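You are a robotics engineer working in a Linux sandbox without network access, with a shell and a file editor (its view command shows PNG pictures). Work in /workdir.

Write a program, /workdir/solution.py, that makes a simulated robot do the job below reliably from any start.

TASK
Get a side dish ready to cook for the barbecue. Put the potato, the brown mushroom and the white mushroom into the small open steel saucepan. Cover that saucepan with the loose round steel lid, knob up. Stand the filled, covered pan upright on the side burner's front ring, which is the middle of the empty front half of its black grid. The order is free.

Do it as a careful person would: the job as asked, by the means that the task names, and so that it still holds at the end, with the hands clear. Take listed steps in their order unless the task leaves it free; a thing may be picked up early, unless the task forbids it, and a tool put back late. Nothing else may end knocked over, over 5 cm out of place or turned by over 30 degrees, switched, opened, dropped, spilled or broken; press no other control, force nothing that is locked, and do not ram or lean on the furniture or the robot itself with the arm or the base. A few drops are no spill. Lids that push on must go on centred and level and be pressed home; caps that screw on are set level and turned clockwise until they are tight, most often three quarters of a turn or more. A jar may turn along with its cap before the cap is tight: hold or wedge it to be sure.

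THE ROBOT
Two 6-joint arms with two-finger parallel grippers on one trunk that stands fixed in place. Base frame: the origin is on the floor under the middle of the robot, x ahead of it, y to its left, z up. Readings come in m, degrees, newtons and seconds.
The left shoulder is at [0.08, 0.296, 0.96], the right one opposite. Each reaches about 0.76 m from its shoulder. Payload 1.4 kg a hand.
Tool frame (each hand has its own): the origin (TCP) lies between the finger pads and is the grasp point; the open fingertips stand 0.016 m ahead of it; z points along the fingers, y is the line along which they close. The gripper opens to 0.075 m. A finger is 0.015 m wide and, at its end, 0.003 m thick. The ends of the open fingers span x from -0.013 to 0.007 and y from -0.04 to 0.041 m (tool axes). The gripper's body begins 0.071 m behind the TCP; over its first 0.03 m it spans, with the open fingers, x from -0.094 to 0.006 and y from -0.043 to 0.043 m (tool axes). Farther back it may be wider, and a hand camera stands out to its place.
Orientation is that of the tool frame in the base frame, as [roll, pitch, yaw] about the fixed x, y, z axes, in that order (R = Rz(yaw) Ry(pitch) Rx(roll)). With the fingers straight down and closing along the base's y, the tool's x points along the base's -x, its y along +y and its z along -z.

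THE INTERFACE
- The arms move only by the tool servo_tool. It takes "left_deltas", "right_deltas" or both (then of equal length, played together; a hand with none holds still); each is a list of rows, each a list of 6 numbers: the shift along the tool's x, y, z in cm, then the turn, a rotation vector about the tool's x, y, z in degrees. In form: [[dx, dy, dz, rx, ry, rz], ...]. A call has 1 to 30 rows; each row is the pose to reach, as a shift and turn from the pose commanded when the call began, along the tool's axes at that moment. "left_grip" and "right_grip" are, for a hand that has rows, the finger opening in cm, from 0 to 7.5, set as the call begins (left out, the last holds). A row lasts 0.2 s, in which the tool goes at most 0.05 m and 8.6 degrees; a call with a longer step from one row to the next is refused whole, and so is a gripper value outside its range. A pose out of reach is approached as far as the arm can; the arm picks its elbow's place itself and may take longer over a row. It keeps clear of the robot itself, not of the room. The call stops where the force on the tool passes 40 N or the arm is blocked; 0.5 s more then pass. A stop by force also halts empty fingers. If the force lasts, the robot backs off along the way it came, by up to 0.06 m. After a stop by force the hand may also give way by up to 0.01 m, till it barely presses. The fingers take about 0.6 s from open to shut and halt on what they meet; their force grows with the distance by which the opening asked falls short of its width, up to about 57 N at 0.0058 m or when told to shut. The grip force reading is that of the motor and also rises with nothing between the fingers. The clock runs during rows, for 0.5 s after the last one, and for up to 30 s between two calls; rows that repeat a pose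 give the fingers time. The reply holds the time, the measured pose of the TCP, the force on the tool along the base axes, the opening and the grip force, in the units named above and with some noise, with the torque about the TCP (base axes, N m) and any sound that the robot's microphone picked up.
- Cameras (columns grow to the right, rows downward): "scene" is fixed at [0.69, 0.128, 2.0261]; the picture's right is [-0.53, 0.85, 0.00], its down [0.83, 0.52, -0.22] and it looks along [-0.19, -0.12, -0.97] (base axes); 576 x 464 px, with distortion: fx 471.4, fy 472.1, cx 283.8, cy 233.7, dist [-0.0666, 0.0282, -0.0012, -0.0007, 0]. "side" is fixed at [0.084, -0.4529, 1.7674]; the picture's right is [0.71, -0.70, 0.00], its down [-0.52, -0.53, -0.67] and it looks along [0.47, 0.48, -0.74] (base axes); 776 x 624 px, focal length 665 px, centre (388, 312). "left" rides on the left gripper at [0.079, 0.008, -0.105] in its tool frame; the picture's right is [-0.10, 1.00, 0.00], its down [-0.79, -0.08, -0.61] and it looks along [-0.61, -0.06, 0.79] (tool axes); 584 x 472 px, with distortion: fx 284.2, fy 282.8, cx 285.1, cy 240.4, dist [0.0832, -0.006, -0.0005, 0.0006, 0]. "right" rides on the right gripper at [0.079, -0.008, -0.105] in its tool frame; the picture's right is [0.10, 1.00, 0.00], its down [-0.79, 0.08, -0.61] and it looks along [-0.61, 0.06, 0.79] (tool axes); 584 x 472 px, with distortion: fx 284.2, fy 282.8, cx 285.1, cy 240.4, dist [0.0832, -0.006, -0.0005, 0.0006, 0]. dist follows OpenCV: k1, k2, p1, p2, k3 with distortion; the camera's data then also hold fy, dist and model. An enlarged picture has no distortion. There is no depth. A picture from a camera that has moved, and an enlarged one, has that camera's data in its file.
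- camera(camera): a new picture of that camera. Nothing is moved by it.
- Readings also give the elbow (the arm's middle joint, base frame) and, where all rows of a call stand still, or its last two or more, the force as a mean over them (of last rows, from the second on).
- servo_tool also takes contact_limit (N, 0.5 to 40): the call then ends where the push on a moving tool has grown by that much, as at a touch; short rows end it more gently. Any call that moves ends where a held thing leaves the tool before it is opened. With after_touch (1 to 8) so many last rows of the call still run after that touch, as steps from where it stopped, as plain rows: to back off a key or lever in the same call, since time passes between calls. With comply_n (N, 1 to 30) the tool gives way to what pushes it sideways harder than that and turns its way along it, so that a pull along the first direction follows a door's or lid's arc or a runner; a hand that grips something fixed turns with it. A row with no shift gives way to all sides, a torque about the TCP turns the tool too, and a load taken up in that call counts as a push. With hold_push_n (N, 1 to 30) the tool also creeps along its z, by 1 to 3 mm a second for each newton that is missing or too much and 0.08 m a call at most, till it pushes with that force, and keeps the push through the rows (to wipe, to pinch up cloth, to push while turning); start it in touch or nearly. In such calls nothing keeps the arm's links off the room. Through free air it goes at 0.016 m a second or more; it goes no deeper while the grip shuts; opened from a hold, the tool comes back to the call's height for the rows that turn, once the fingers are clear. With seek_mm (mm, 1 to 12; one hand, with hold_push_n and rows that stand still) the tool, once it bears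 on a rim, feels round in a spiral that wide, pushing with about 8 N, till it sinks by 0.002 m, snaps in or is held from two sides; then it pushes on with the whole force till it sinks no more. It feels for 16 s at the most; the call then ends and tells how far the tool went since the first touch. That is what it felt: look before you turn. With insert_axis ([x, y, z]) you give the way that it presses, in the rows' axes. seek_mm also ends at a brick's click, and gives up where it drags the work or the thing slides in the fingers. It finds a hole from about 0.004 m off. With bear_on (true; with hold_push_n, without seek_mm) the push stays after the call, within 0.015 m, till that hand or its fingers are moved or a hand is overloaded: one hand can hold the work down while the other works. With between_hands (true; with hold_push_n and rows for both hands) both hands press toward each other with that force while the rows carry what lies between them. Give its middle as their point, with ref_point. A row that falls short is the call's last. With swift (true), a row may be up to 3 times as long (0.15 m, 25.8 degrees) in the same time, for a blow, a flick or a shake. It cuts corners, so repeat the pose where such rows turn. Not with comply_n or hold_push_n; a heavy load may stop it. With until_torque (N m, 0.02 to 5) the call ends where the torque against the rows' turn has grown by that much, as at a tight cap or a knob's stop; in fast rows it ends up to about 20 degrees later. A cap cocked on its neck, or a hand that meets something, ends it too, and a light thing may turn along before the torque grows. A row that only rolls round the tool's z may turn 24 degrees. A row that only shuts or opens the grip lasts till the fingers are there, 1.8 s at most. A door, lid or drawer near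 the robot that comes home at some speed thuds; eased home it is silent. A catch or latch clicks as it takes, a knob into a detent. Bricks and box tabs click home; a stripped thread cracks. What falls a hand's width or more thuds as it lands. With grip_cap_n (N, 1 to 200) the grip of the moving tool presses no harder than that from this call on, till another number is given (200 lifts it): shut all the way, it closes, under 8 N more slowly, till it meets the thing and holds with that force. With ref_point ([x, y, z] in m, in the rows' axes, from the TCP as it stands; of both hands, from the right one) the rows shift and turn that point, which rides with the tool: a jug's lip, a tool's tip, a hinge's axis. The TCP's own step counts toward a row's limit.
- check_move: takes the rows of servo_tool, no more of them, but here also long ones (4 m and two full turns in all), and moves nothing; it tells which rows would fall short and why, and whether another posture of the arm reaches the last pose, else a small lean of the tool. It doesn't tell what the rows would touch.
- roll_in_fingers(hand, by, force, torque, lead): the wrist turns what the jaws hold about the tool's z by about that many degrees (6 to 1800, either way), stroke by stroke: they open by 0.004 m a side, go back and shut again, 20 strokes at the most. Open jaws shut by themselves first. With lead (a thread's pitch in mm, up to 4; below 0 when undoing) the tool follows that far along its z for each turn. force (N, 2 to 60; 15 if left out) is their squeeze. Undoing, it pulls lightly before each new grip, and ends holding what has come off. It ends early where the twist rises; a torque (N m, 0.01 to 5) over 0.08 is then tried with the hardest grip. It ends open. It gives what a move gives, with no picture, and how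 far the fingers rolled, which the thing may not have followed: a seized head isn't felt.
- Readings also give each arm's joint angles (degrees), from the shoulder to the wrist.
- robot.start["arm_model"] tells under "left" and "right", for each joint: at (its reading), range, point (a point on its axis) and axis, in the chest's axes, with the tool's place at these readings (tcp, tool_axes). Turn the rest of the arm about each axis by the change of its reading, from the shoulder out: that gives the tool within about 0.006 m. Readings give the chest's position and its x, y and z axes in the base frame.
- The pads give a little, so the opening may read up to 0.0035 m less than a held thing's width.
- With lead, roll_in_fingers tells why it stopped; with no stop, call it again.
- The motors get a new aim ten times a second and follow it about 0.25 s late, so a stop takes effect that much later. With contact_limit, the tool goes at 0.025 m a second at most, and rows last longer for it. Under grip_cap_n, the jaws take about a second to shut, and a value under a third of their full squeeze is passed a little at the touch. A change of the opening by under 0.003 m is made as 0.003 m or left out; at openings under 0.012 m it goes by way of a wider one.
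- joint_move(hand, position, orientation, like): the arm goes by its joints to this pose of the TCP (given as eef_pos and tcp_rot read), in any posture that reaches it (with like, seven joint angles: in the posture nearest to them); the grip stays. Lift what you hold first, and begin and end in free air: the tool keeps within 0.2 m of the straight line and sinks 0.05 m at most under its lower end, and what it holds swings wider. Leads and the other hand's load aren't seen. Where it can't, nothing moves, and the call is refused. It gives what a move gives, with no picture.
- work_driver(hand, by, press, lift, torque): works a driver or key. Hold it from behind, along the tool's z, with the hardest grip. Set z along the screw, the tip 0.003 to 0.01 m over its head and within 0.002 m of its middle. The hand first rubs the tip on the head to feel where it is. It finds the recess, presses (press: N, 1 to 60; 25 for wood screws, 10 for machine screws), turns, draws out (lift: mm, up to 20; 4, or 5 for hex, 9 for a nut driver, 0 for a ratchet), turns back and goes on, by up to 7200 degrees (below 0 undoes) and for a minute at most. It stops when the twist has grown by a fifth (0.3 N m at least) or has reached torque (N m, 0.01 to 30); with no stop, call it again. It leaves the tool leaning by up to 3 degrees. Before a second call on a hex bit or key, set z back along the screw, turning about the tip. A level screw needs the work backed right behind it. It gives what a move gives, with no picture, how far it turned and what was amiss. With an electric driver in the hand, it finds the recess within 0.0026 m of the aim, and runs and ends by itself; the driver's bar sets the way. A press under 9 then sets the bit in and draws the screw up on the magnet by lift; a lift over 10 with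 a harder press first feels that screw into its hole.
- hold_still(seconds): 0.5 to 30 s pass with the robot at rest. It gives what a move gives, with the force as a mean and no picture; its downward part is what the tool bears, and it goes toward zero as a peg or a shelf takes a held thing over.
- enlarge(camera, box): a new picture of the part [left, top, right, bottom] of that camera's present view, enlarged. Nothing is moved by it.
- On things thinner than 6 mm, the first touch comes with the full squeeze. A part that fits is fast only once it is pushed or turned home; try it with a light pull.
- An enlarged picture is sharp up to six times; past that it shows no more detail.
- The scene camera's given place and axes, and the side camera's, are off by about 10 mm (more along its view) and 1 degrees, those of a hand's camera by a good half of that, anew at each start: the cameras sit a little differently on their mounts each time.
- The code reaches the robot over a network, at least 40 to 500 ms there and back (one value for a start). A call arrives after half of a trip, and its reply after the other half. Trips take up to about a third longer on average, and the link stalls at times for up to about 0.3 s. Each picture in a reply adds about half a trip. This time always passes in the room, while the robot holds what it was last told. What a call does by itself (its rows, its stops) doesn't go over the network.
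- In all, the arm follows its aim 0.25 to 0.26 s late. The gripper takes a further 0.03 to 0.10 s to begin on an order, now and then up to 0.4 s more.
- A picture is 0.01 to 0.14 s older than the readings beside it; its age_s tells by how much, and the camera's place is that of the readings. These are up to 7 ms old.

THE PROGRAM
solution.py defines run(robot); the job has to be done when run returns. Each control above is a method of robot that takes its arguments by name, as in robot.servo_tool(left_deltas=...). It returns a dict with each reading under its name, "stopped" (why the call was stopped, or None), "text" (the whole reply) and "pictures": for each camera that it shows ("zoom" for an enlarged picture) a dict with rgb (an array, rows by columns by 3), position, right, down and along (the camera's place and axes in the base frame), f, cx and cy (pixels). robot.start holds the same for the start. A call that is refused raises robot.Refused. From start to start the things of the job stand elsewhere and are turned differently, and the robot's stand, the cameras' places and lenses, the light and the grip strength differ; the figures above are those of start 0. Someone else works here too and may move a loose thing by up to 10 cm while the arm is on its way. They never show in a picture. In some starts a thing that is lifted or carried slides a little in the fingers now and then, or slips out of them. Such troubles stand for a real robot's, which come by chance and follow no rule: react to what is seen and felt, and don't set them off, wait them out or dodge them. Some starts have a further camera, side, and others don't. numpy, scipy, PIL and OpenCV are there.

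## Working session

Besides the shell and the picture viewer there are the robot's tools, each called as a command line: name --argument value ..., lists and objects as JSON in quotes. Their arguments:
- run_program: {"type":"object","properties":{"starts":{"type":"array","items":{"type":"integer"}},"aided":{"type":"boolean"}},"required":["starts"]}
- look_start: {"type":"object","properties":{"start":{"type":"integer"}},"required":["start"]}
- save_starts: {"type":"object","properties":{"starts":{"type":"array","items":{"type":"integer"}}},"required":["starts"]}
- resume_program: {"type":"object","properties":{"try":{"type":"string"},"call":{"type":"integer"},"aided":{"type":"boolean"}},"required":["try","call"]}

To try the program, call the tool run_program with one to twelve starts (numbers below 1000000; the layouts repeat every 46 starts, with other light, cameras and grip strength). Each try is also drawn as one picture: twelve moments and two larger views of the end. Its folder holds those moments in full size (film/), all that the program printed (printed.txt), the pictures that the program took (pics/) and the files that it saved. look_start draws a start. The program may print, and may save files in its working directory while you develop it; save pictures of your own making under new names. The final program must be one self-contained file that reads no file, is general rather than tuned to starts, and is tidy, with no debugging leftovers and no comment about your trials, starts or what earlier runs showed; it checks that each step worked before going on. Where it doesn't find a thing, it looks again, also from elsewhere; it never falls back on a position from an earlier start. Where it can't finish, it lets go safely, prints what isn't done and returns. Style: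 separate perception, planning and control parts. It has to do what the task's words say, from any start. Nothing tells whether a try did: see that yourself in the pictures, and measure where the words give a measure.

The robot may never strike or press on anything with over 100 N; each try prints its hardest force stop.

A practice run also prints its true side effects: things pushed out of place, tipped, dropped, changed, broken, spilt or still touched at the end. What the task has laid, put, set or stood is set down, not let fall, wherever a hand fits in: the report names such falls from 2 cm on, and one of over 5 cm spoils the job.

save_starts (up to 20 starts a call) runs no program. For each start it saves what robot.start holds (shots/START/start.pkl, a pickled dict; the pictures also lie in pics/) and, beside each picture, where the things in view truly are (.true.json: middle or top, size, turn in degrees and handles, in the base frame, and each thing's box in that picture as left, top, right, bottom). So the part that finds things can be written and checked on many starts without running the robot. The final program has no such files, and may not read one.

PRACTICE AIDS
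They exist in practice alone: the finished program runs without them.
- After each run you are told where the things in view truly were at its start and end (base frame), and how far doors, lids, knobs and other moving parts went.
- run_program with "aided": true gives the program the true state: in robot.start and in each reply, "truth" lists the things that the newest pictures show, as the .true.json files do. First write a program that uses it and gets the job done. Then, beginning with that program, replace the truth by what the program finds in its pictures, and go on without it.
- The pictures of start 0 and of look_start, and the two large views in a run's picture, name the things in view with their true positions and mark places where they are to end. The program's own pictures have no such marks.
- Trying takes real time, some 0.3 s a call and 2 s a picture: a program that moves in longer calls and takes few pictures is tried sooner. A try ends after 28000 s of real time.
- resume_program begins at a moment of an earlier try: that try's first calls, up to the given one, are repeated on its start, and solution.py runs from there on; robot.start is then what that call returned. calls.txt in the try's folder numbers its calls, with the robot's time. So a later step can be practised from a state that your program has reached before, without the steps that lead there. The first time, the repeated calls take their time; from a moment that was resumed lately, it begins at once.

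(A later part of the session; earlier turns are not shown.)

```bash
cd /workdir && ls && wc -l src/*.py && cat dev/wrap.py
```

```text
dev
pics
runs
shots
solution.py
src
start0
  170 src/a_geometry.py
  413 src/b_shapes.py
  300 src/c_vision.py
  282 src/d_world.py
  343 src/e_planning.py
   93 src/f_control.py
  330 src/g_job.py
 1931 total
"""Logging wrapper for development runs: details go to dbg.txt, fit overlays to look_NNN.jpg."""
import sys,pickle,traceback,time; sys.path.insert(0,'/workdir/dev')
import sol
from util import *
DBG=[None]
def dbg(*a):
    if DBG[0] is None: DBG[0]=open('dbg.txt','w')
    print(len(SPY[0].log)-1,*a,file=DBG[0],flush=True)
def say(*a): dbg(*a); print(len(SPY[0].log)-1,*a)
class Spy:
    def __init__(s,robot): s.r=robot; s.start=robot.start; s.Refused=robot.Refused; s.log=[('start',{},robot.start)]; s.truth={}; s.last=dict(robot.start); s.keep(robot.start)
    def keep(s,o):
        if o.get('truth'): s.truth=o['truth']
    def __getattr__(s,name):
        def call(**k):
            o=getattr(s.r,name)(**k); s.log.append((name,k,o)); s.last.update(o); s.keep(o)
            if o.get('stopped'): say('STOP',o['stopped'][:110])
            if name=='servo_tool' and 'out of reach' in o['text']: say('REACH',o['text'][o['text'].find('out of reach')-20:][:150])
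            for key in o:
                if 'sound' in key or 'heard' in key: say('SOUND',key,o[key])
            return o
        return call
OVER=[True]; SPY=[None]; LAST=[None]; STATES={}
_search=sol.OutlineFit.search
def search(self,*a,**k):
    r=_search(self,*a,**k); LAST[0]=(self,r,overlay(self,r) if OVER[0] else None); return r
sol.OutlineFit.search=search
def overlay(f,r):
    im=(255*(f.picture.rgb[...,::-1]/255.)**.8).astype(np.uint8).copy(); im[f.picture.hidden>0]=(im[f.picture.hidden>0]*.7+[50,0,0]).astype(np.uint8)
    im=dots(f.picture,f.linearise(f.mean)[0],col=(0,0,255),im=im)
    return dots(f.picture,f.linearise(r.parameters)[0],im=im)
def patch(cls,name):
    def deco(f):
        old=getattr(cls,name); setattr(cls,name,lambda *a,**k:f(old,*a,**k))
    return deco
SH={'side burner':'G','saucepan':'S','lid':'L','potato':'P','brown mushroom':'B','white mushroom':'W'}
ints=lambda v:','.join('%d'%x for x in np.round(v))
COUNT={}
@patch(sol.World,'match')
def _(old,self,picture,camera,names,*a,**k):
    ref=lambda:self.arms[camera].pose if camera!='scene' else self.eye(camera)
    before={n:inverse(ref())@self[n].pose for n in names}; R=ref()[:3,:3]
    out=old(self,picture,camera,names,*a,**k); f,r,im=LAST[0]; n=len(SPY[0].log)-1; COUNT[n]=COUNT.get(n,-1)+1
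    cv2.imwrite('look_%03d%s.jpg'%(n,' abcdefghijklmnop'[COUNT[n]].strip()),im if camera=='scene' else im[::-1,::-1])
    dbg('  look',camera[0],' '.join('%s%d/%d(%s)'%(SH[m],s*100,c,ints(R@((inverse(ref())@self[m].pose)[:3,3]-before[m][:3,3])/MM)) for m,s,c in zip(names,r.support,r.seen) if c>5),'ABSENT %s'%[SH[n] for n in out if not out[n]] if not all(out.values()) else '')
    return out
@patch(sol.World,'take')
def _(old,self,*a,**k):
    p=old(self,*a,**k); STATES[len(SPY[0].log)-1]=freeze(self); return p
def freeze(W):
    return dict(things={n:t.pose for n,t in W.things.items()},tumbled=[n for n,t in W.things.items() if isinstance(t,TumbledMushroom)],riders=dict(W.riders),cov=W.belief.covariance.copy(),scene=W.scene.pose,mounts=dict(W.mounts),last=dict(W.last_joints),
                arms={h:{k:v for k,v in vars(a).items() if k!='robot'} for h,a in W.arms.items()})
BASE=make_things(); BALLS={n:t.tumbled() for n,t in BASE.items()}
def thaw(W,S):
    for n,p in S['things'].items():
        if n in S.get('tumbled',[]): W.things[n]=BALLS[n].at(p)
        else: W.things[n]=BASE[n].at(p)
    W.riders=dict(S['riders']); W.things['saucepan'].lid=W.things['lid'].at(W.riders['lid']) if 'lid' in W.riders else None
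    W.belief.covariance=S['cov'].copy(); W.scene.pose=S['scene']; W.mounts=dict(S['mounts']); W.last_joints=dict(S['last'])
    for h,a in W.arms.items(): vars(a).update(S['arms'][h])
def truth_line(W):
    T=SPY[0].truth; out=[]
    if not T: return ''
    pan=[t for t in T if t['name']=='small saucepan']
    if not pan: return ''
    y=pan[0]['yaw']*DEG; c=np.array(pan[0]['centre'])-.093*np.array([np.cos(y),np.sin(y),0]); c[2]=pan[0]['foot_top_z'][0]
    for t in T:
        if t['name'] in('potato','mushroom','small saucepan lid'): out.append('%s %s top%d t%d'%({'potato':'P','mushroom':'M'}.get(t['name'],'L'),ints((t['centre']-c)/MM),round((t['foot_top_z'][1]-c[2])/MM),t['tilt']))
        if t['name']=='front ring': out.append('ring %s'%ints((t['top']-c)/MM))
    return 'pan %s y%d | '%(ints(c/MM),pan[0]['yaw'])+' | '.join(out)
@patch(sol.Job,'survey')
def _(old,self):
    old(self); W=self.world; pan=W['saucepan']
    dbg('SURVEY est  pan %s y%d | '%(ints(pan.position/MM),heading(pan.pose)/DEG)+' | '.join('%s %s'%(SH[n],ints((W[n].position-pan.position)/MM)) for n in W.things if n not in('saucepan','side burner') and n not in W.unknown()),'| ring',ints((W['side burner'].ring-pan.position)/MM))
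    dbg('SURVEY true',truth_line(W))
@patch(sol.Worker,'recover')
def _(old,self):
    dbg('RECOVER'); old(self)
@patch(sol,'fit_place')
def _(old,pic,thing,*a,**k):
    out=old(pic,thing,*a,**k); dbg('   cand',SH[thing.name],'%.2f'%out[0],ints(out[1].position/MM),'y%d'%(heading(out[1].pose)/DEG)); return out
@patch(sol.Job,'best_transfer')
def _(old,self,*a):
    cost,row,t=out=old(self,*a); say('PLAN',t.pick.hand[0],SH[t.pick.name],type(t.place).__name__,'%.0f'%cost); dbg('  row',ints(row[:3]/DEG),ints(row[3:5]/MM),row[5:].round(3)); return out
@patch(sol.Worker,'slide')
def _(old,self,f,row): say('SLIDE',ints(row/DEG),'%.1f'%f.cost(row[None])[0]); old(self,f,row)
@patch(sol.Worker,'let_go')
def _(old,self,level):
    t=self.world[self.arm.load]; dbg('LETGO',SH[t.name],'fall %.0f'%((t.position[2]-level)/MM)); old(self,level)
sol.print=lambda *a:say(*a)
@patch(sol,'replan')
def _(old,f,row):
    out=old(f,row); dbg('  replan %.1f'%out[0]); return out
@patch(sol,'plan_way')
def _(old,*a,**k):
    out=old(*a,**k); dbg('  way %.1f'%out[0]); return out
@patch(sol.Arm,'set_fingers')
def _(old,self,*a,**k):
    old(self,*a,**k); dbg('  fingers',a,'->',self.opening)
@patch(sol.Arm,'settle')
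def _(old,self,pose,*a,**k):
    e0=change_between(self.pose,pose); old(self,pose,*a,**k); dbg('  settle',ints(e0/U6),'->',ints(change_between(self.pose,pose)/U6))
def guarded(robot,body):
    SPY[0]=spy=Spy(robot); t0=time.process_time()
    try: body(spy)
    except Exception: traceback.print_exc(file=sys.stdout)
    finally:
        print('cpu',round(time.process_time()-t0),'clock',spy.last['clock'],'calls',len(spy.log)); pickle.dump(spy.log,open('log.pkl','wb')); pickle.dump(STATES,open('states.pkl','wb'))
def snap(spy,name,cam,point,half=.16):
    pic=Picture.from_reply(spy.start['pictures'][cam]); u=pic.project(np.array([point]))[0]; h=half*pic.focal[0]/norm(point-pic.pose[:3,3])
    box=[int(max(0,u[0]-h)),int(max(0,u[1]-h)),int(min(pic.size[0],u[0]+h)),int(min(pic.size[1],u[1]+h))]
    cv2.imwrite('snap_%03d_%s.jpg'%(len(spy.log),name),spy.enlarge(camera=cam,box=box)['pictures']['zoom']['rgb'][...,::-1])
```

```bash
cd /workdir && cat src/a_geometry.py src/b_shapes.py
```

```text
"""Fill a saucepan with a potato and two mushrooms, cover it, and stand it on the side burner.

The file has five parts: geometry, shapes, perception, planning and control; the job is at the end.
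Lengths are in metres, angles in radians, and a pose is a 4 x 4 matrix in the robot's base frame.
"""
import copy
import functools
import itertools

import cv2
import numpy as np
from scipy.spatial.transform import Rotation

MM = 1e-3
DEG = np.pi / 180
UP = np.array([0.0, 0.0, 1.0])
HANDS = ("left", "right")


class Trouble(Exception):
    """A step could not be done."""


# ----------------------------------------------------------------------------------------------
# Geometry and kinematics
# ----------------------------------------------------------------------------------------------

def norm(vectors):
    return np.sqrt(np.sum(np.square(vectors), axis=-1))


def unit(vectors):
    return vectors / (norm(vectors)[..., None] + 1e-12)


def wrap(angle):
    return (angle + np.pi) % (2 * np.pi) - np.pi


def resampled(rows, stops):
    """Rows at fractional indices."""
    return np.column_stack([np.interp(stops, np.arange(len(rows)), column) for column in rows.T])


def shift(x, y, z):
    """Pose(s) that only translate."""
    offsets = np.stack(np.broadcast_arrays(x, y, z), axis=-1)
    pose = np.zeros(offsets.shape[:-1] + (4, 4)) + np.eye(4)
    pose[..., :3, 3] = offsets
    return pose


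def turn(axis, angle):
    """Pose(s) that only rotate about "x", "y" or "z"."""
    i, j = {"x": (1, 2), "y": (2, 0), "z": (0, 1)}[axis]
    pose = np.zeros(np.shape(angle) + (4, 4)) + np.eye(4)
    pose[..., i, i] = pose[..., j, j] = np.cos(angle)
    pose[..., j, i] = np.sin(angle)
    pose[..., i, j] = -np.sin(angle)
    return pose


def inverse(pose):
    return np.linalg.inv(pose)


def carry(pose, points):
    """Points (n, 3) as moved by one pose or by a stack of poses."""
    return points @ np.swapaxes(pose[..., :3, :3], -1, -2) + pose[..., None, :3, 3]


def nudged(pose, change):
    """The pose shifted by change[:3] and turned about its own origin by change[3:], in base axes."""
    result = pose.copy()
    result[:3, 3] += change[:3]
    result[:3, :3] = Rotation.from_rotvec(change[3:]).as_matrix() @ pose[:3, :3]
    return result


def spread(across, height, tip, spin):
    """Standard deviations of a pose, given in millimetres and degrees."""
    return np.array([across * MM, across * MM, height * MM, tip * DEG, tip * DEG, spin * DEG])


def change_between(start, end):
    """The change with which nudged() leads from start to end."""
    rotation = Rotation.from_matrix(end[:3, :3] @ start[:3, :3].T).as_rotvec()
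    return np.concatenate([end[:3, 3] - start[:3, 3], rotation])


def between(start, end, fractions):
    """Poses on the straight way from start to end, for one pair or for stacks; fractions is the first axis."""
    rotation = Rotation.from_matrix(end[..., :3, :3] @ np.swapaxes(start[..., :3, :3], -1, -2)).as_rotvec()
    poses = []
    for fraction in fractions:
        pose = start + fraction * (end - start)
        pose[..., :3, :3] = Rotation.from_rotvec(fraction * rotation).as_matrix() @ start[..., :3, :3]
        poses.append(pose)
    return np.array(poses)


def raised(pose, height):
    return shift(0, 0, height) @ pose


def heading(pose):
    return np.arctan2(pose[..., 1, 0], pose[..., 0, 0])


def lean(pose):
    return np.arccos(np.clip(pose[..., 2, 2], -1, 1))


def tool_turn(yaw, tilt, roll):
    """The fingers point down and forward along yaw, tilted from the vertical and rolled about their axis."""
    return turn("z", yaw) @ turn("y", np.pi - tilt) @ turn("z", roll)


ARM_BASE = {"left": np.array([0.06, 0.3, 0.96]), "right": np.array([0.06, -0.3, 0.96])}
SHOULDER_OFFSET, UPPER_ARM, WRIST_LINK = 0.02, 0.264, 0.074
FOREARM = np.array([-0.06, 0.0, 0.245])
WRIST_TO_TCP = np.array([0.044, 0.0, 0.1662])
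JOINT_LOW = np.array([-140, -60, 14, -88, -88, -118]) * DEG
JOINT_HIGH = np.array([140, 118, 175, 88, 88, 118]) * DEG
JOINT_AXES = np.array([[0, 0, 1], [0, 1, 0], [0, 1, 0], [0, 1, 0], [-1, 0, 0], [0, 0, 1]])
JOINT_STIFFNESS = np.array([80, 80, 80, 10, 10, 10])


def link_frames(hand, joints):
    """The frame after each of the six joints, and the tool's frame."""
    q = np.moveaxis(joints, -1, 0)
    steps = [shift(*ARM_BASE[hand]) @ turn("z", q[0]), shift(SHOULDER_OFFSET, 0, 0) @ turn("y", q[1]),
             shift(0, 0, UPPER_ARM) @ turn("y", q[2]), shift(*FOREARM) @ turn("y", q[3]),
             shift(0, 0, WRIST_LINK) @ turn("x", -q[4]), turn("z", q[5]), shift(*WRIST_TO_TCP)]
    frames = steps[:1]
    for step in steps[1:]:
        frames.append(frames[-1] @ step)
    return frames


def forward(hand, joints):
    return link_frames(hand, joints)[-1]


def solve_joints(hand, pose):
    """Elbow-up joint angles for tool pose(s), and the room (m) that is left to the arm's limits."""
    wrist = pose[..., :3, 3] - pose[..., :3, :3] @ WRIST_TO_TCP - ARM_BASE[hand]
    azimuth = np.arctan2(wrist[..., 1], wrist[..., 0])
    local = turn("z", -azimuth) @ pose
    pitch = (np.arctan2(local[..., 0, 2], local[..., 2, 2]) + 0.5 * np.pi) % (2 * np.pi) - 0.5 * np.pi
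    out = norm(wrist[..., :2]) - SHOULDER_OFFSET - WRIST_LINK * np.sin(pitch)
    height = wrist[..., 2] - WRIST_LINK * np.cos(pitch)
    span, forearm = np.hypot(out, height), norm(FOREARM)
    bend = np.arccos(np.clip((span ** 2 - UPPER_ARM ** 2 - forearm ** 2) / (2 * UPPER_ARM * forearm), -1, 1))
    shoulder = np.arctan2(out, height) - np.arctan2(forearm * np.sin(bend), UPPER_ARM + forearm * np.cos(bend))
    elbow = bend - np.arctan2(FOREARM[0], FOREARM[2])
    joints = np.stack([azimuth, shoulder, elbow, pitch - shoulder - elbow,
                       np.arcsin(np.clip(local[..., 1, 2], -1, 1)),
                       np.arctan2(local[..., 1, 0], local[..., 1, 1])], axis=-1)
    to_limits = np.minimum(joints - JOINT_LOW, JOINT_HIGH - joints).min(axis=-1)
    return joints, np.minimum(0.12 * to_limits, UPPER_ARM + forearm - span)


def sag(hand, joints, point, weight):
    """How far each joint gives under a weight (N) that hangs at a point of the tool's frame."""
    frames = link_frames(hand, joints)
    centre = carry(frames[-1], point[..., None, :])[..., 0, :]
    torques = [np.sum(frame[..., :3, :3] @ axis * np.cross(weight * UP, centre - frame[..., :3, 3]), axis=-1)
               for frame, axis in zip(frames, JOINT_AXES)]
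    return np.stack(torques, axis=-1) / JOINT_STIFFNESS


# ----------------------------------------------------------------------------------------------
# Shapes: the outline that a camera sees, and the distance that a hand must keep
# ----------------------------------------------------------------------------------------------

COUNTER = 0.92
ANY_EDGE, BROWN_INSIDE, DARK_INSIDE, BRIGHT_INSIDE, SHADOW_OUTSIDE = range(5)


def edge(points, tangents, outward, eye, cue):
    """Outline rows: a point, its outward normal across the line of sight, and the kind of edge."""
    normals = unit(np.cross(tangents, points - eye))
    normals *= np.where(np.sum(normals * outward, axis=-1) < 0, -1, 1)[:, None]
    return np.column_stack([points, normals, np.full(len(points), cue)])


def spokes(count, start=0.0, end=2 * np.pi):
    angles = start + (np.arange(count) + 0.5) / count * (end - start)
    return np.column_stack([np.cos(angles), np.sin(angles), np.zeros(count)])


def ring_points(radius, height, count):
    return radius * spokes(count) + height * UP


def line_points(corners, spacing):
    """Evenly spaced points along a broken line."""
    corners = np.asarray(corners, float)
    along = np.concatenate([[0], np.cumsum(norm(np.diff(corners, axis=0)))])
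    stops = np.linspace(0, along[-1], int(np.ceil(along[-1] / spacing)) + 1)
    return np.column_stack([np.interp(stops, along, corners[:, k]) for k in range(3)])


def ring_edge(radius, height, eye, count, cue=ANY_EDGE, facing=0.0, half_arc=np.pi):
    """A level circle about the z axis, or an arc of it that is centred `facing` from the eye's side."""
    middle = np.arctan2(eye[1], eye[0]) + facing
    rays = spokes(count, middle - half_arc, middle + half_arc)
    return edge(radius * rays + height * UP, np.cross(UP, rays), rays, eye, cue)


def line_edge(start, end, outward, eye, count, cue=ANY_EDGE):
    start, end = np.asarray(start, float), np.asarray(end, float)
    points = start + (np.arange(count)[:, None] + 0.5) / count * (end - start)
    return edge(points, end - start, outward, eye, cue)


def tube_edge(start, end, half_width, half_height, eye, count):
    """Both flanks of a tube with an oval section."""
    rows = line_edge(start, end, UP, eye, count)
    scale = np.array([half_height, half_width, half_height])
    flank = np.zeros_like(rows)
    flank[:, :3] = scale * unit(scale * rows[:, 3:6])
    return np.vstack([rows + flank, rows * [1, 1, 1, -1, -1, -1, 1] - flank])


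def convex_edge(surface, eye, count, cue):
    """The silhouette of a convex body that is given by dense surface points."""
    sight = unit(surface.mean(axis=0) - eye)
    across = unit(np.cross(sight, [0.3, 0.5, 0.1] + UP))
    rays = spokes(count)[:, :2] @ np.array([across, np.cross(sight, across)])
    flat = (surface - eye) / ((surface - eye) @ sight)[:, None]
    return edge(surface[np.argmax(flat @ rays.T, axis=0)], np.cross(sight, rays), rays, eye, cue)


def sphere_points(count):
    height = 1 - (2 * np.arange(count) + 1) / count
    angle = np.arange(count) * np.pi * (3 - np.sqrt(5))
    radius = np.sqrt(1 - height ** 2)
    return np.column_stack([radius * np.cos(angle), radius * np.sin(angle), height])


def box_distance(*excess):
    """Distance to a box or a cylinder, from how far a point lies beyond each pair of its faces."""
    outside = np.sqrt(sum(np.maximum(e, 0) ** 2 for e in excess))
    return outside + np.minimum(functools.reduce(np.maximum, excess), 0)


def segment_distance(points, start, end):
    along = np.clip((points - start) @ (end - start) / np.sum((end - start) ** 2), 0, 1)
    return norm(points - start - along[..., None] * (end - start))


class Thing:
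    """A rigid thing. Subclasses give, in its own frame, local_outline, local_distance and a hull."""
    rest_height = outline_height = 0.0
    stays_level = False
    weight_point = np.zeros(3)
    headings = (0.0,)
    unrest, creep, roughness = spread(4, 1, 1, 3), spread(1, 1, 1.5, 1.5), 1.0 * MM

    def __init__(self, name, pose=None):
        self.name, self.pose = name, pose

    def at(self, pose):
        other = copy.copy(self)
        other.pose = pose
        return other

    def resting(self, x, y, yaw=0.0, floor=COUNTER):
        return self.at(shift(x, y, floor + self.rest_height) @ turn("z", yaw))

    @property
    def position(self):
        return self.pose[:3, 3]

    @property
    def spot(self):
        """The point at which to look."""
        return self.position

    @property
    def extent(self):
        return norm(self.hull).max()

    def to_local(self, points):
        return (points - self.position) @ self.pose[:3, :3]

    def distance(self, points):
        return self.local_distance(self.to_local(points))

    def tumbled(self):
        """The shape to expect once the thing may have rolled."""
        return self

    def shows_in(self, picture):
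        """Whether a picture has the thing's colour at its place."""
        return True

    def overlaps(self, other):
        return norm((self.position - other.position)[:2]) < 0.8 * (self.footprint + other.footprint)


class Vegetable(Thing):
    """A rounded body about its middle; a squareness over 2 makes it boxier than an ellipsoid."""
    unrest = spread(8, 4, 10, 12)

    def __init__(self, name, brown):
        super().__init__(name)
        self.brown = brown
        self.surface = self.surface_points(2500)
        self.hull = np.vstack([self.surface_points(70), ring_points(0.008, -self.rest_height, 4)])
        self.width, self.footprint = 2 * self.radii[1], self.radii[1]

    def shows_in(self, picture):
        brightness, brownness = picture.tint(carry(self.pose, self.hull / 2))
        return brownness > 0.25 if self.brown else abs(brownness) < 0.25 and brightness > -0.15

    def overlaps(self, other):
        return super().overlaps(other) and not (isinstance(other, Pan) and other.distance(self.position + MM * UP) > 0.018)

    def grip_points(self, along):
        return (2 * along[:, None] - 1) * [self.radii[0] - self.radii[1], 0, 0]

    def grip_cost(self, tools):
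        """Fingers that close on a slant make a round body roll in them."""
        return (tools[:, 2, 1] / 0.45) ** 2 + (tools[:, 0, 3] / 0.025) ** 2

    def gauge(self, scaled):
        length, girth = np.abs(scaled[..., 0]), norm(scaled[..., 1:])
        return (length ** self.squareness + girth ** self.squareness) ** (1 / self.squareness) + 1e-9

    def surface_points(self, count):
        rays = sphere_points(count)
        return rays / self.gauge(rays)[:, None] * self.radii

    def local_outline(self, eye):
        return convex_edge(self.surface, eye, 48, BROWN_INSIDE if self.brown else ANY_EDGE)

    def local_distance(self, points):
        scaled = points / self.radii
        gauge, girth = self.gauge(scaled), norm(scaled[..., 1:]) + 1e-9
        lengthwise = (np.abs(scaled[..., 0]) / gauge) ** (self.squareness - 1) / self.radii[0]
        crosswise = (girth / gauge) ** (self.squareness - 1) * norm(scaled[..., 1:] / self.radii[1:]) / girth
        return (gauge - 1) / (np.hypot(lengthwise, crosswise) + 1e-9)


class Potato(Vegetable):
    radii, squareness, rest_height = np.array([45, 31.5, 26.5]) * MM, 2.6, 26.5 * MM
    weight, squeeze = 1.6, 20.0
    headings = np.arange(0, 180, 15) * DEG


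class Mushroom(Vegetable):
    """The cap; the short stem under it only raises it."""
    radii, squareness, rest_height = np.array([24.7, 24.7, 18]) * MM, 2.0, 26 * MM
    weight, squeeze = 0.3, 4.0

    def tumbled(self):
        return TumbledMushroom(self.name, self.brown).at(self.pose)


class TumbledMushroom(Mushroom):
    """A mushroom that lies in any way is roughly a ball."""
    radii, rest_height, roughness = np.full(3, 22.5 * MM), 22.5 * MM, 2.2 * MM


class Lid(Thing):
    """The lid: its origin is under its middle, level with the low lip on which it stands."""
    RIM, LIP, DOME, KNOB, KNOB_HEIGHT, KNOB_THICKNESS = np.array([74, 3.5, 17, 14.2, 34.5, 9]) * MM
    hull = np.vstack([ring_points(RIM, 0, 36), ring_points(RIM / 2, 0, 8), [[0, 0, 0], [0, 0, 0.039]]])
    knob_surface = np.vstack([ring_points(r * MM, h * MM, 40) for r, h in ((14.2, 31), (14.2, 37), (12, 39), (7, 25))])
    dome_surface = np.vstack([ring_points(r * MM, (17 - 10.5 * (r / 74) ** 2) * MM, 120) for r in range(74, 0, -9)])
    width, footprint, stays_level, squeeze, weight = 2 * KNOB, RIM, True, 200.0, 1.8

    def grip_points(self, along):
        return np.tile(self.KNOB_HEIGHT * UP, (len(along), 1))

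    def grip_cost(self, tools):
        return (tools[:, 2, 1] / 0.25) ** 2

    def overlaps(self, other):
        return super().overlaps(other) and self.position[2] < other.position[2] + Pan.HEIGHT / 2

    def local_outline(self, eye):
        knob = convex_edge(self.knob_surface, eye, 20, ANY_EDGE)
        knob = knob[knob[:, 2] > 0.028]
        near = ring_edge(self.RIM, self.LIP, eye, 28, SHADOW_OUTSIDE, half_arc=1.3)
        far = convex_edge(self.dome_surface, eye, 64, ANY_EDGE)
        far = far[(far[:, :2] @ unit(eye[:2]) < 0.02) | (far[:, 2] > 2.2 * self.LIP)]
        return np.vstack([near, far, knob])

    def local_distance(self, points):
        radius, height = norm(points[..., :2]), points[..., 2]
        top = self.DOME - (self.DOME - 2 * self.LIP) * np.minimum(radius / self.RIM, 1) ** 2
        knob = box_distance(radius - self.KNOB, np.abs(height - self.KNOB_HEIGHT) - self.KNOB_THICKNESS / 2)
        return np.minimum(box_distance(radius - self.RIM, np.maximum(height - top, -height)), knob)


class Pan(Thing):
    """The saucepan: its origin is under the middle of its base and its handle runs along x.

    Once the lid is on it, the two count as one thing; the weight is that of the filled and covered pan.
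    """
    RIM, WALL, BORE, HEIGHT, FLOOR = np.array([72, 69, 67, 86, 3]) * MM
    HANDLE = np.array([[69, 0, 68], [146, 0, 108], [258, 0, 128]]) * MM
    HANDLE_WIDTH, HANDLE_THICKNESS = 17 * MM, 8 * MM
    hull = np.vstack([ring_points(WALL, 0, 20), ring_points(RIM, HEIGHT, 20), line_points(HANDLE, 0.02)])
    width, stays_level, squeeze = HANDLE_WIDTH, True, 200.0
    weight, weight_point = 9.6, np.array([10, 0, 50]) * MM
    headings, outline_height, footprint = np.arange(0, 360, 4.5) * DEG, HEIGHT, RIM
    lid = None

    def grip_points(self, along):
        return resampled(self.HANDLE, 0.5 + 0.4 * along)

    def grip_cost(self, tools):
        """The fingers should close on the handle's flat faces, near the pan."""
        lengthwise = unit(self.HANDLE[1] - self.HANDLE[0])
        askew = np.sum(np.square(tools[:, :3, 1] @ np.array([lengthwise, [0, 1, 0]]).T / [0.1, 0.25]), axis=1)
        return askew + ((tools[:, 0, 3] - 0.105) / 0.03) ** 2

    def top_outline(self, eye):
        if self.lid is None and eye[2] < self.HEIGHT + 0.05 * norm(eye[:2]):
            return ring_edge(self.WALL, self.HEIGHT, eye, 24, half_arc=1.1)
        if self.lid is None:
            return np.vstack([ring_edge(self.BORE, self.HEIGHT - MM, eye, 20, half_arc=1.0),
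                              ring_edge(self.RIM, self.HEIGHT - MM, eye, 44, facing=np.pi, half_arc=np.pi - 1.0)])
        rows = self.lid.local_outline(self.lid.to_local(eye))
        return np.column_stack([carry(self.lid.pose, rows[:, :3]), rows[:, 3:6] @ self.lid.pose[:3, :3].T, rows[:, 6]])

    def local_outline(self, eye):
        root, bend, end = self.HANDLE
        section = 0.45 * self.HANDLE_WIDTH, 0.5 * self.HANDLE_THICKNESS
        rows = [self.top_outline(eye), tube_edge(0.8 * root + 0.2 * bend, bend, *section, eye, 8),
                tube_edge(bend, end, *section, eye, 10), line_edge(end - [0, 0.007, 0], end + [0, 0.007, 0], end, eye, 4)]
        if norm(eye[:2]) > 0.6 * abs(eye[2]) + self.RIM:
            flank = np.arccos(self.WALL / norm(eye[:2]))
            rows.append(ring_edge(self.WALL - 3 * MM, 1.5 * MM, eye, 16, SHADOW_OUTSIDE, half_arc=0.7 * flank))
            for ray in spokes(2, -2 * flank, 2 * flank) @ turn("z", np.arctan2(eye[1], eye[0]))[:3, :3].T:
                rows.append(line_edge(self.WALL * ray + 0.012 * UP, self.WALL * ray + 0.075 * UP, ray, eye, 8))
        return np.vstack(rows)

    def overlaps(self, other):
        return other.overlaps(self)

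    def holds(self, thing):
        return norm(self.to_local(thing.position)[:2]) < self.BORE

    def is_closed_by(self, lid):
        offset = lid.position - self.position - self.HEIGHT * UP
        return norm(offset[:2]) < 6.5 * MM and abs(offset[2]) < 15 * MM

    def local_distance(self, points):
        radius, height = norm(points[..., :2]), points[..., 2]
        parts = [box_distance(np.abs(radius - (self.BORE + self.RIM) / 2) - (self.RIM - self.BORE) / 2,
                              np.abs(height - self.HEIGHT / 2) - self.HEIGHT / 2),
                 box_distance(radius - self.WALL, np.abs(height) - self.FLOOR)]
        parts += [segment_distance(points, *self.HANDLE[k:k + 2]) - self.HANDLE_WIDTH / 2 for k in (0, 1)]
        return np.minimum.reduce(parts + ([self.lid.distance(points)] if self.lid else []))


class Burner(Thing):
    """The side burner in its counter: the origin is the middle of the grid's top and x runs to its back."""
    rest_height = 28 * MM
    CROSS_BARS = np.linspace(-0.28, 0.28, 13)
    LONG_BARS = np.array([-0.15, -0.075, 0.075, 0.15])
    BAR = 8 * MM
    FRONT_RING = np.array([-0.172, -0.008, 0.0])
    COUNTER_EDGE = -0.31
    extent = np.inf
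    headings = np.arange(-60, 90, 2.5) * DEG

    @property
    def ring(self):
        return carry(self.pose, self.FRONT_RING[None])[0]

    spot = ring

    def from_edge(self, points):
        return self.to_local(points)[..., 0] - self.COUNTER_EDGE

    def floor_under(self, point):
        x, y, _ = self.to_local(point)
        return COUNTER + self.rest_height * (abs(x) < 0.286 and abs(y) < 0.156)

    def is_work_area(self, point):
        """Whether a point is over the free counter or the front half of the grid."""
        x, y, _ = self.to_local(point)
        return x > self.COUNTER_EDGE - 0.015 and (y < -0.2 or x < 0 and y < 0.3)

    def long_bar_edges(self, start, end, eye, count):
        return np.vstack([line_edge([start, y + side * self.BAR / 2, 0], [end, y + side * self.BAR / 2, 0],
                                    [0, side, 0], eye, count, BRIGHT_INSIDE)
                          for y in self.LONG_BARS for side in (-1, 1)])

    def local_outline(self, eye):
        """Both flanks of the bars of the grid's front half."""
        rows = [line_edge([x + side * self.BAR / 2, -0.15, 0], [x + side * self.BAR / 2, 0.15, 0], [side, 0, 0],
                          eye, 8, BRIGHT_INSIDE) for x in self.CROSS_BARS[:7] for side in (-1, 1)]
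        return np.vstack(rows + [self.long_bar_edges(self.CROSS_BARS[0], 0, eye, 6)])

    def local_distance(self, points):
        """To the grid, its steel frame, the counter, the control panel, the rear half and the grill."""
        x, y, z = np.moveaxis(points, -1, 0)
        return np.minimum.reduce([box_distance(-0.286 - x, np.abs(y) - 0.156, z),
                                  box_distance(-0.32 - x, np.abs(y) - 0.195, z + 0.02),
                                  box_distance(self.COUNTER_EDGE - x, z + self.rest_height),
                                  box_distance(-0.42 - x, np.abs(y) - 0.2, z + 0.085),
                                  box_distance(0.04 - x, -0.1 - y, z - 0.17),
                                  np.maximum(0.53 * (x + 0.35) - 0.85 * (y - 0.32), -0.5 - x)])


def clearance(points, obstacles, radii=0.0):
    """The smallest gap between each set of balls and the obstacles."""
    gaps = np.full(points.shape[:-1], 0.06)
    for thing in obstacles:
        near = norm(points - thing.position) < thing.extent + 0.06
        gaps[near] = np.minimum(gaps[near], thing.distance(points[near]))
    return (gaps - radii).min(axis=-1)


def make_things():
    things = [Burner("side burner"), Pan("saucepan"), Lid("lid"), Potato("potato", brown=True),
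              Mushroom("brown mushroom", brown=True), Mushroom("white mushroom", brown=False)]
    return {thing.name: thing for thing in things}


class Gripper:
    """The hand in its tool frame. A finger's y is counted outward from its inner face."""
    WIDE = 0.075
    FRONT_RIDGE = np.array([[6.5, 3, 16], [6.5, 7.9, -11], [6.5, 23.5, -48], [6.5, 23.5, -62]]) * MM
    BACK_RIDGE = np.array([[-2.5, 0, 16], [-18, 0.4, 0], [-37, 1.8, -20], [-55, 3.7, -35], [-73, 0, -45],
                           [-92, 0, -50], [-92, 0, -66]]) * MM
    CAMERA = np.array([86, 0, -114]) * MM

    @classmethod
    @functools.lru_cache()
    def finger_points(cls, opening):
        """Points along the edges of both fingers."""
        thickness = np.interp(-cls.BACK_RIDGE[:, 2], -cls.FRONT_RIDGE[:, 2], cls.FRONT_RIDGE[:, 1])
        outer_back = cls.BACK_RIDGE * [1, 0, 1] + thickness[:, None] * [0, 1, 0]
        pad = np.array([[6.5, 0, 16], [6.5, 0, 2], [6.5, 0, -12], [6.5, 0, -30], [-3, 0, 16], [-3, 0, 4],
                        [-3, 0, -8], [-11, 0, 7], [-17, 0, -2], [-15, 0, -16], [-28, 0, -12]]) * MM
        finger = np.vstack([line_points(cls.FRONT_RIDGE, 9 * MM), line_points(outer_back[:6], 16 * MM), pad])
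        finger[:, 1] += opening / 2
        return np.vstack([finger, finger * [1, -1, 1]])

    @classmethod
    @functools.lru_cache()
    def body_balls(cls):
        """Centres and radii of balls that outline the gripper's body, its camera and the wrist."""
        frame = np.array([[0, -39, -64], [0, 39, -64], [-86, 39, -64], [-86, -39, -64], [0, -39, -64]]) * MM
        parts = [(line_points(frame, 18 * MM), 9 * MM), (line_points(frame[:2] - 0.02 * UP, 20 * MM), 9 * MM),
                 (line_points([[0, 0, -0.116], cls.CAMERA], 15 * MM), 12 * MM), (cls.CAMERA[None], 22 * MM),
                 (line_points([[-0.044, 0, -0.11], [-0.044, 0, -0.19]], 30 * MM), 33 * MM)]
        return np.vstack([p for p, _ in parts]), np.concatenate([np.full(len(p), r) for p, r in parts])

    @classmethod
    def finger_outline(cls, opening, eye):
        rows = []
        for side in (-1, 1):
            front, back = ((ridge + [0, opening / 2, 0]) * [1, side, 1] for ridge in (cls.FRONT_RIDGE, cls.BACK_RIDGE))
            rows += [line_edge(front[k], front[k + 1], [0, side, 0], eye, 10, DARK_INSIDE) for k in (0, 1)]
            rows += [line_edge(back[k], back[k + 1], [0, -side, 0], eye, 5, DARK_INSIDE) for k in (0, 1, 2)]
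            rows.append(line_edge(front[0], front[0] - [0, side * 2 * MM, 0], UP, eye, 3, DARK_INSIDE))
        return np.vstack(rows)

    @classmethod
    def convex_parts(cls, opening):
        finger = np.vstack([cls.FRONT_RIDGE, cls.BACK_RIDGE, cls.FRONT_RIDGE * [1, 0, 1],
                            [[-0.092, 0.0235, -0.05], [-0.092, 0.0235, -0.066]]]) + [0, opening / 2, 0]
        body = np.array([[x, y, z] for x in (6, -92) for y in (-45, 45) for z in (-56, -85)]) * MM
        return [finger, finger * [1, -1, 1], body]


def arm_balls(hand, joints):
    """Centres (..., n, 3) and radii of balls that outline the forearm and the wrist."""
    frames = link_frames(hand, joints)
    parts = [carry(frames[2], np.linspace(0, 1, 6)[:, None] * UP * FOREARM[2] + [FOREARM[0], 0, 0]),
             carry(frames[4], np.array([[-0.055, 0, 0], [0, 0, 0]]))]
    centres = np.concatenate(parts, axis=-2)
    return centres, np.full(centres.shape[-2], 0.045)
```

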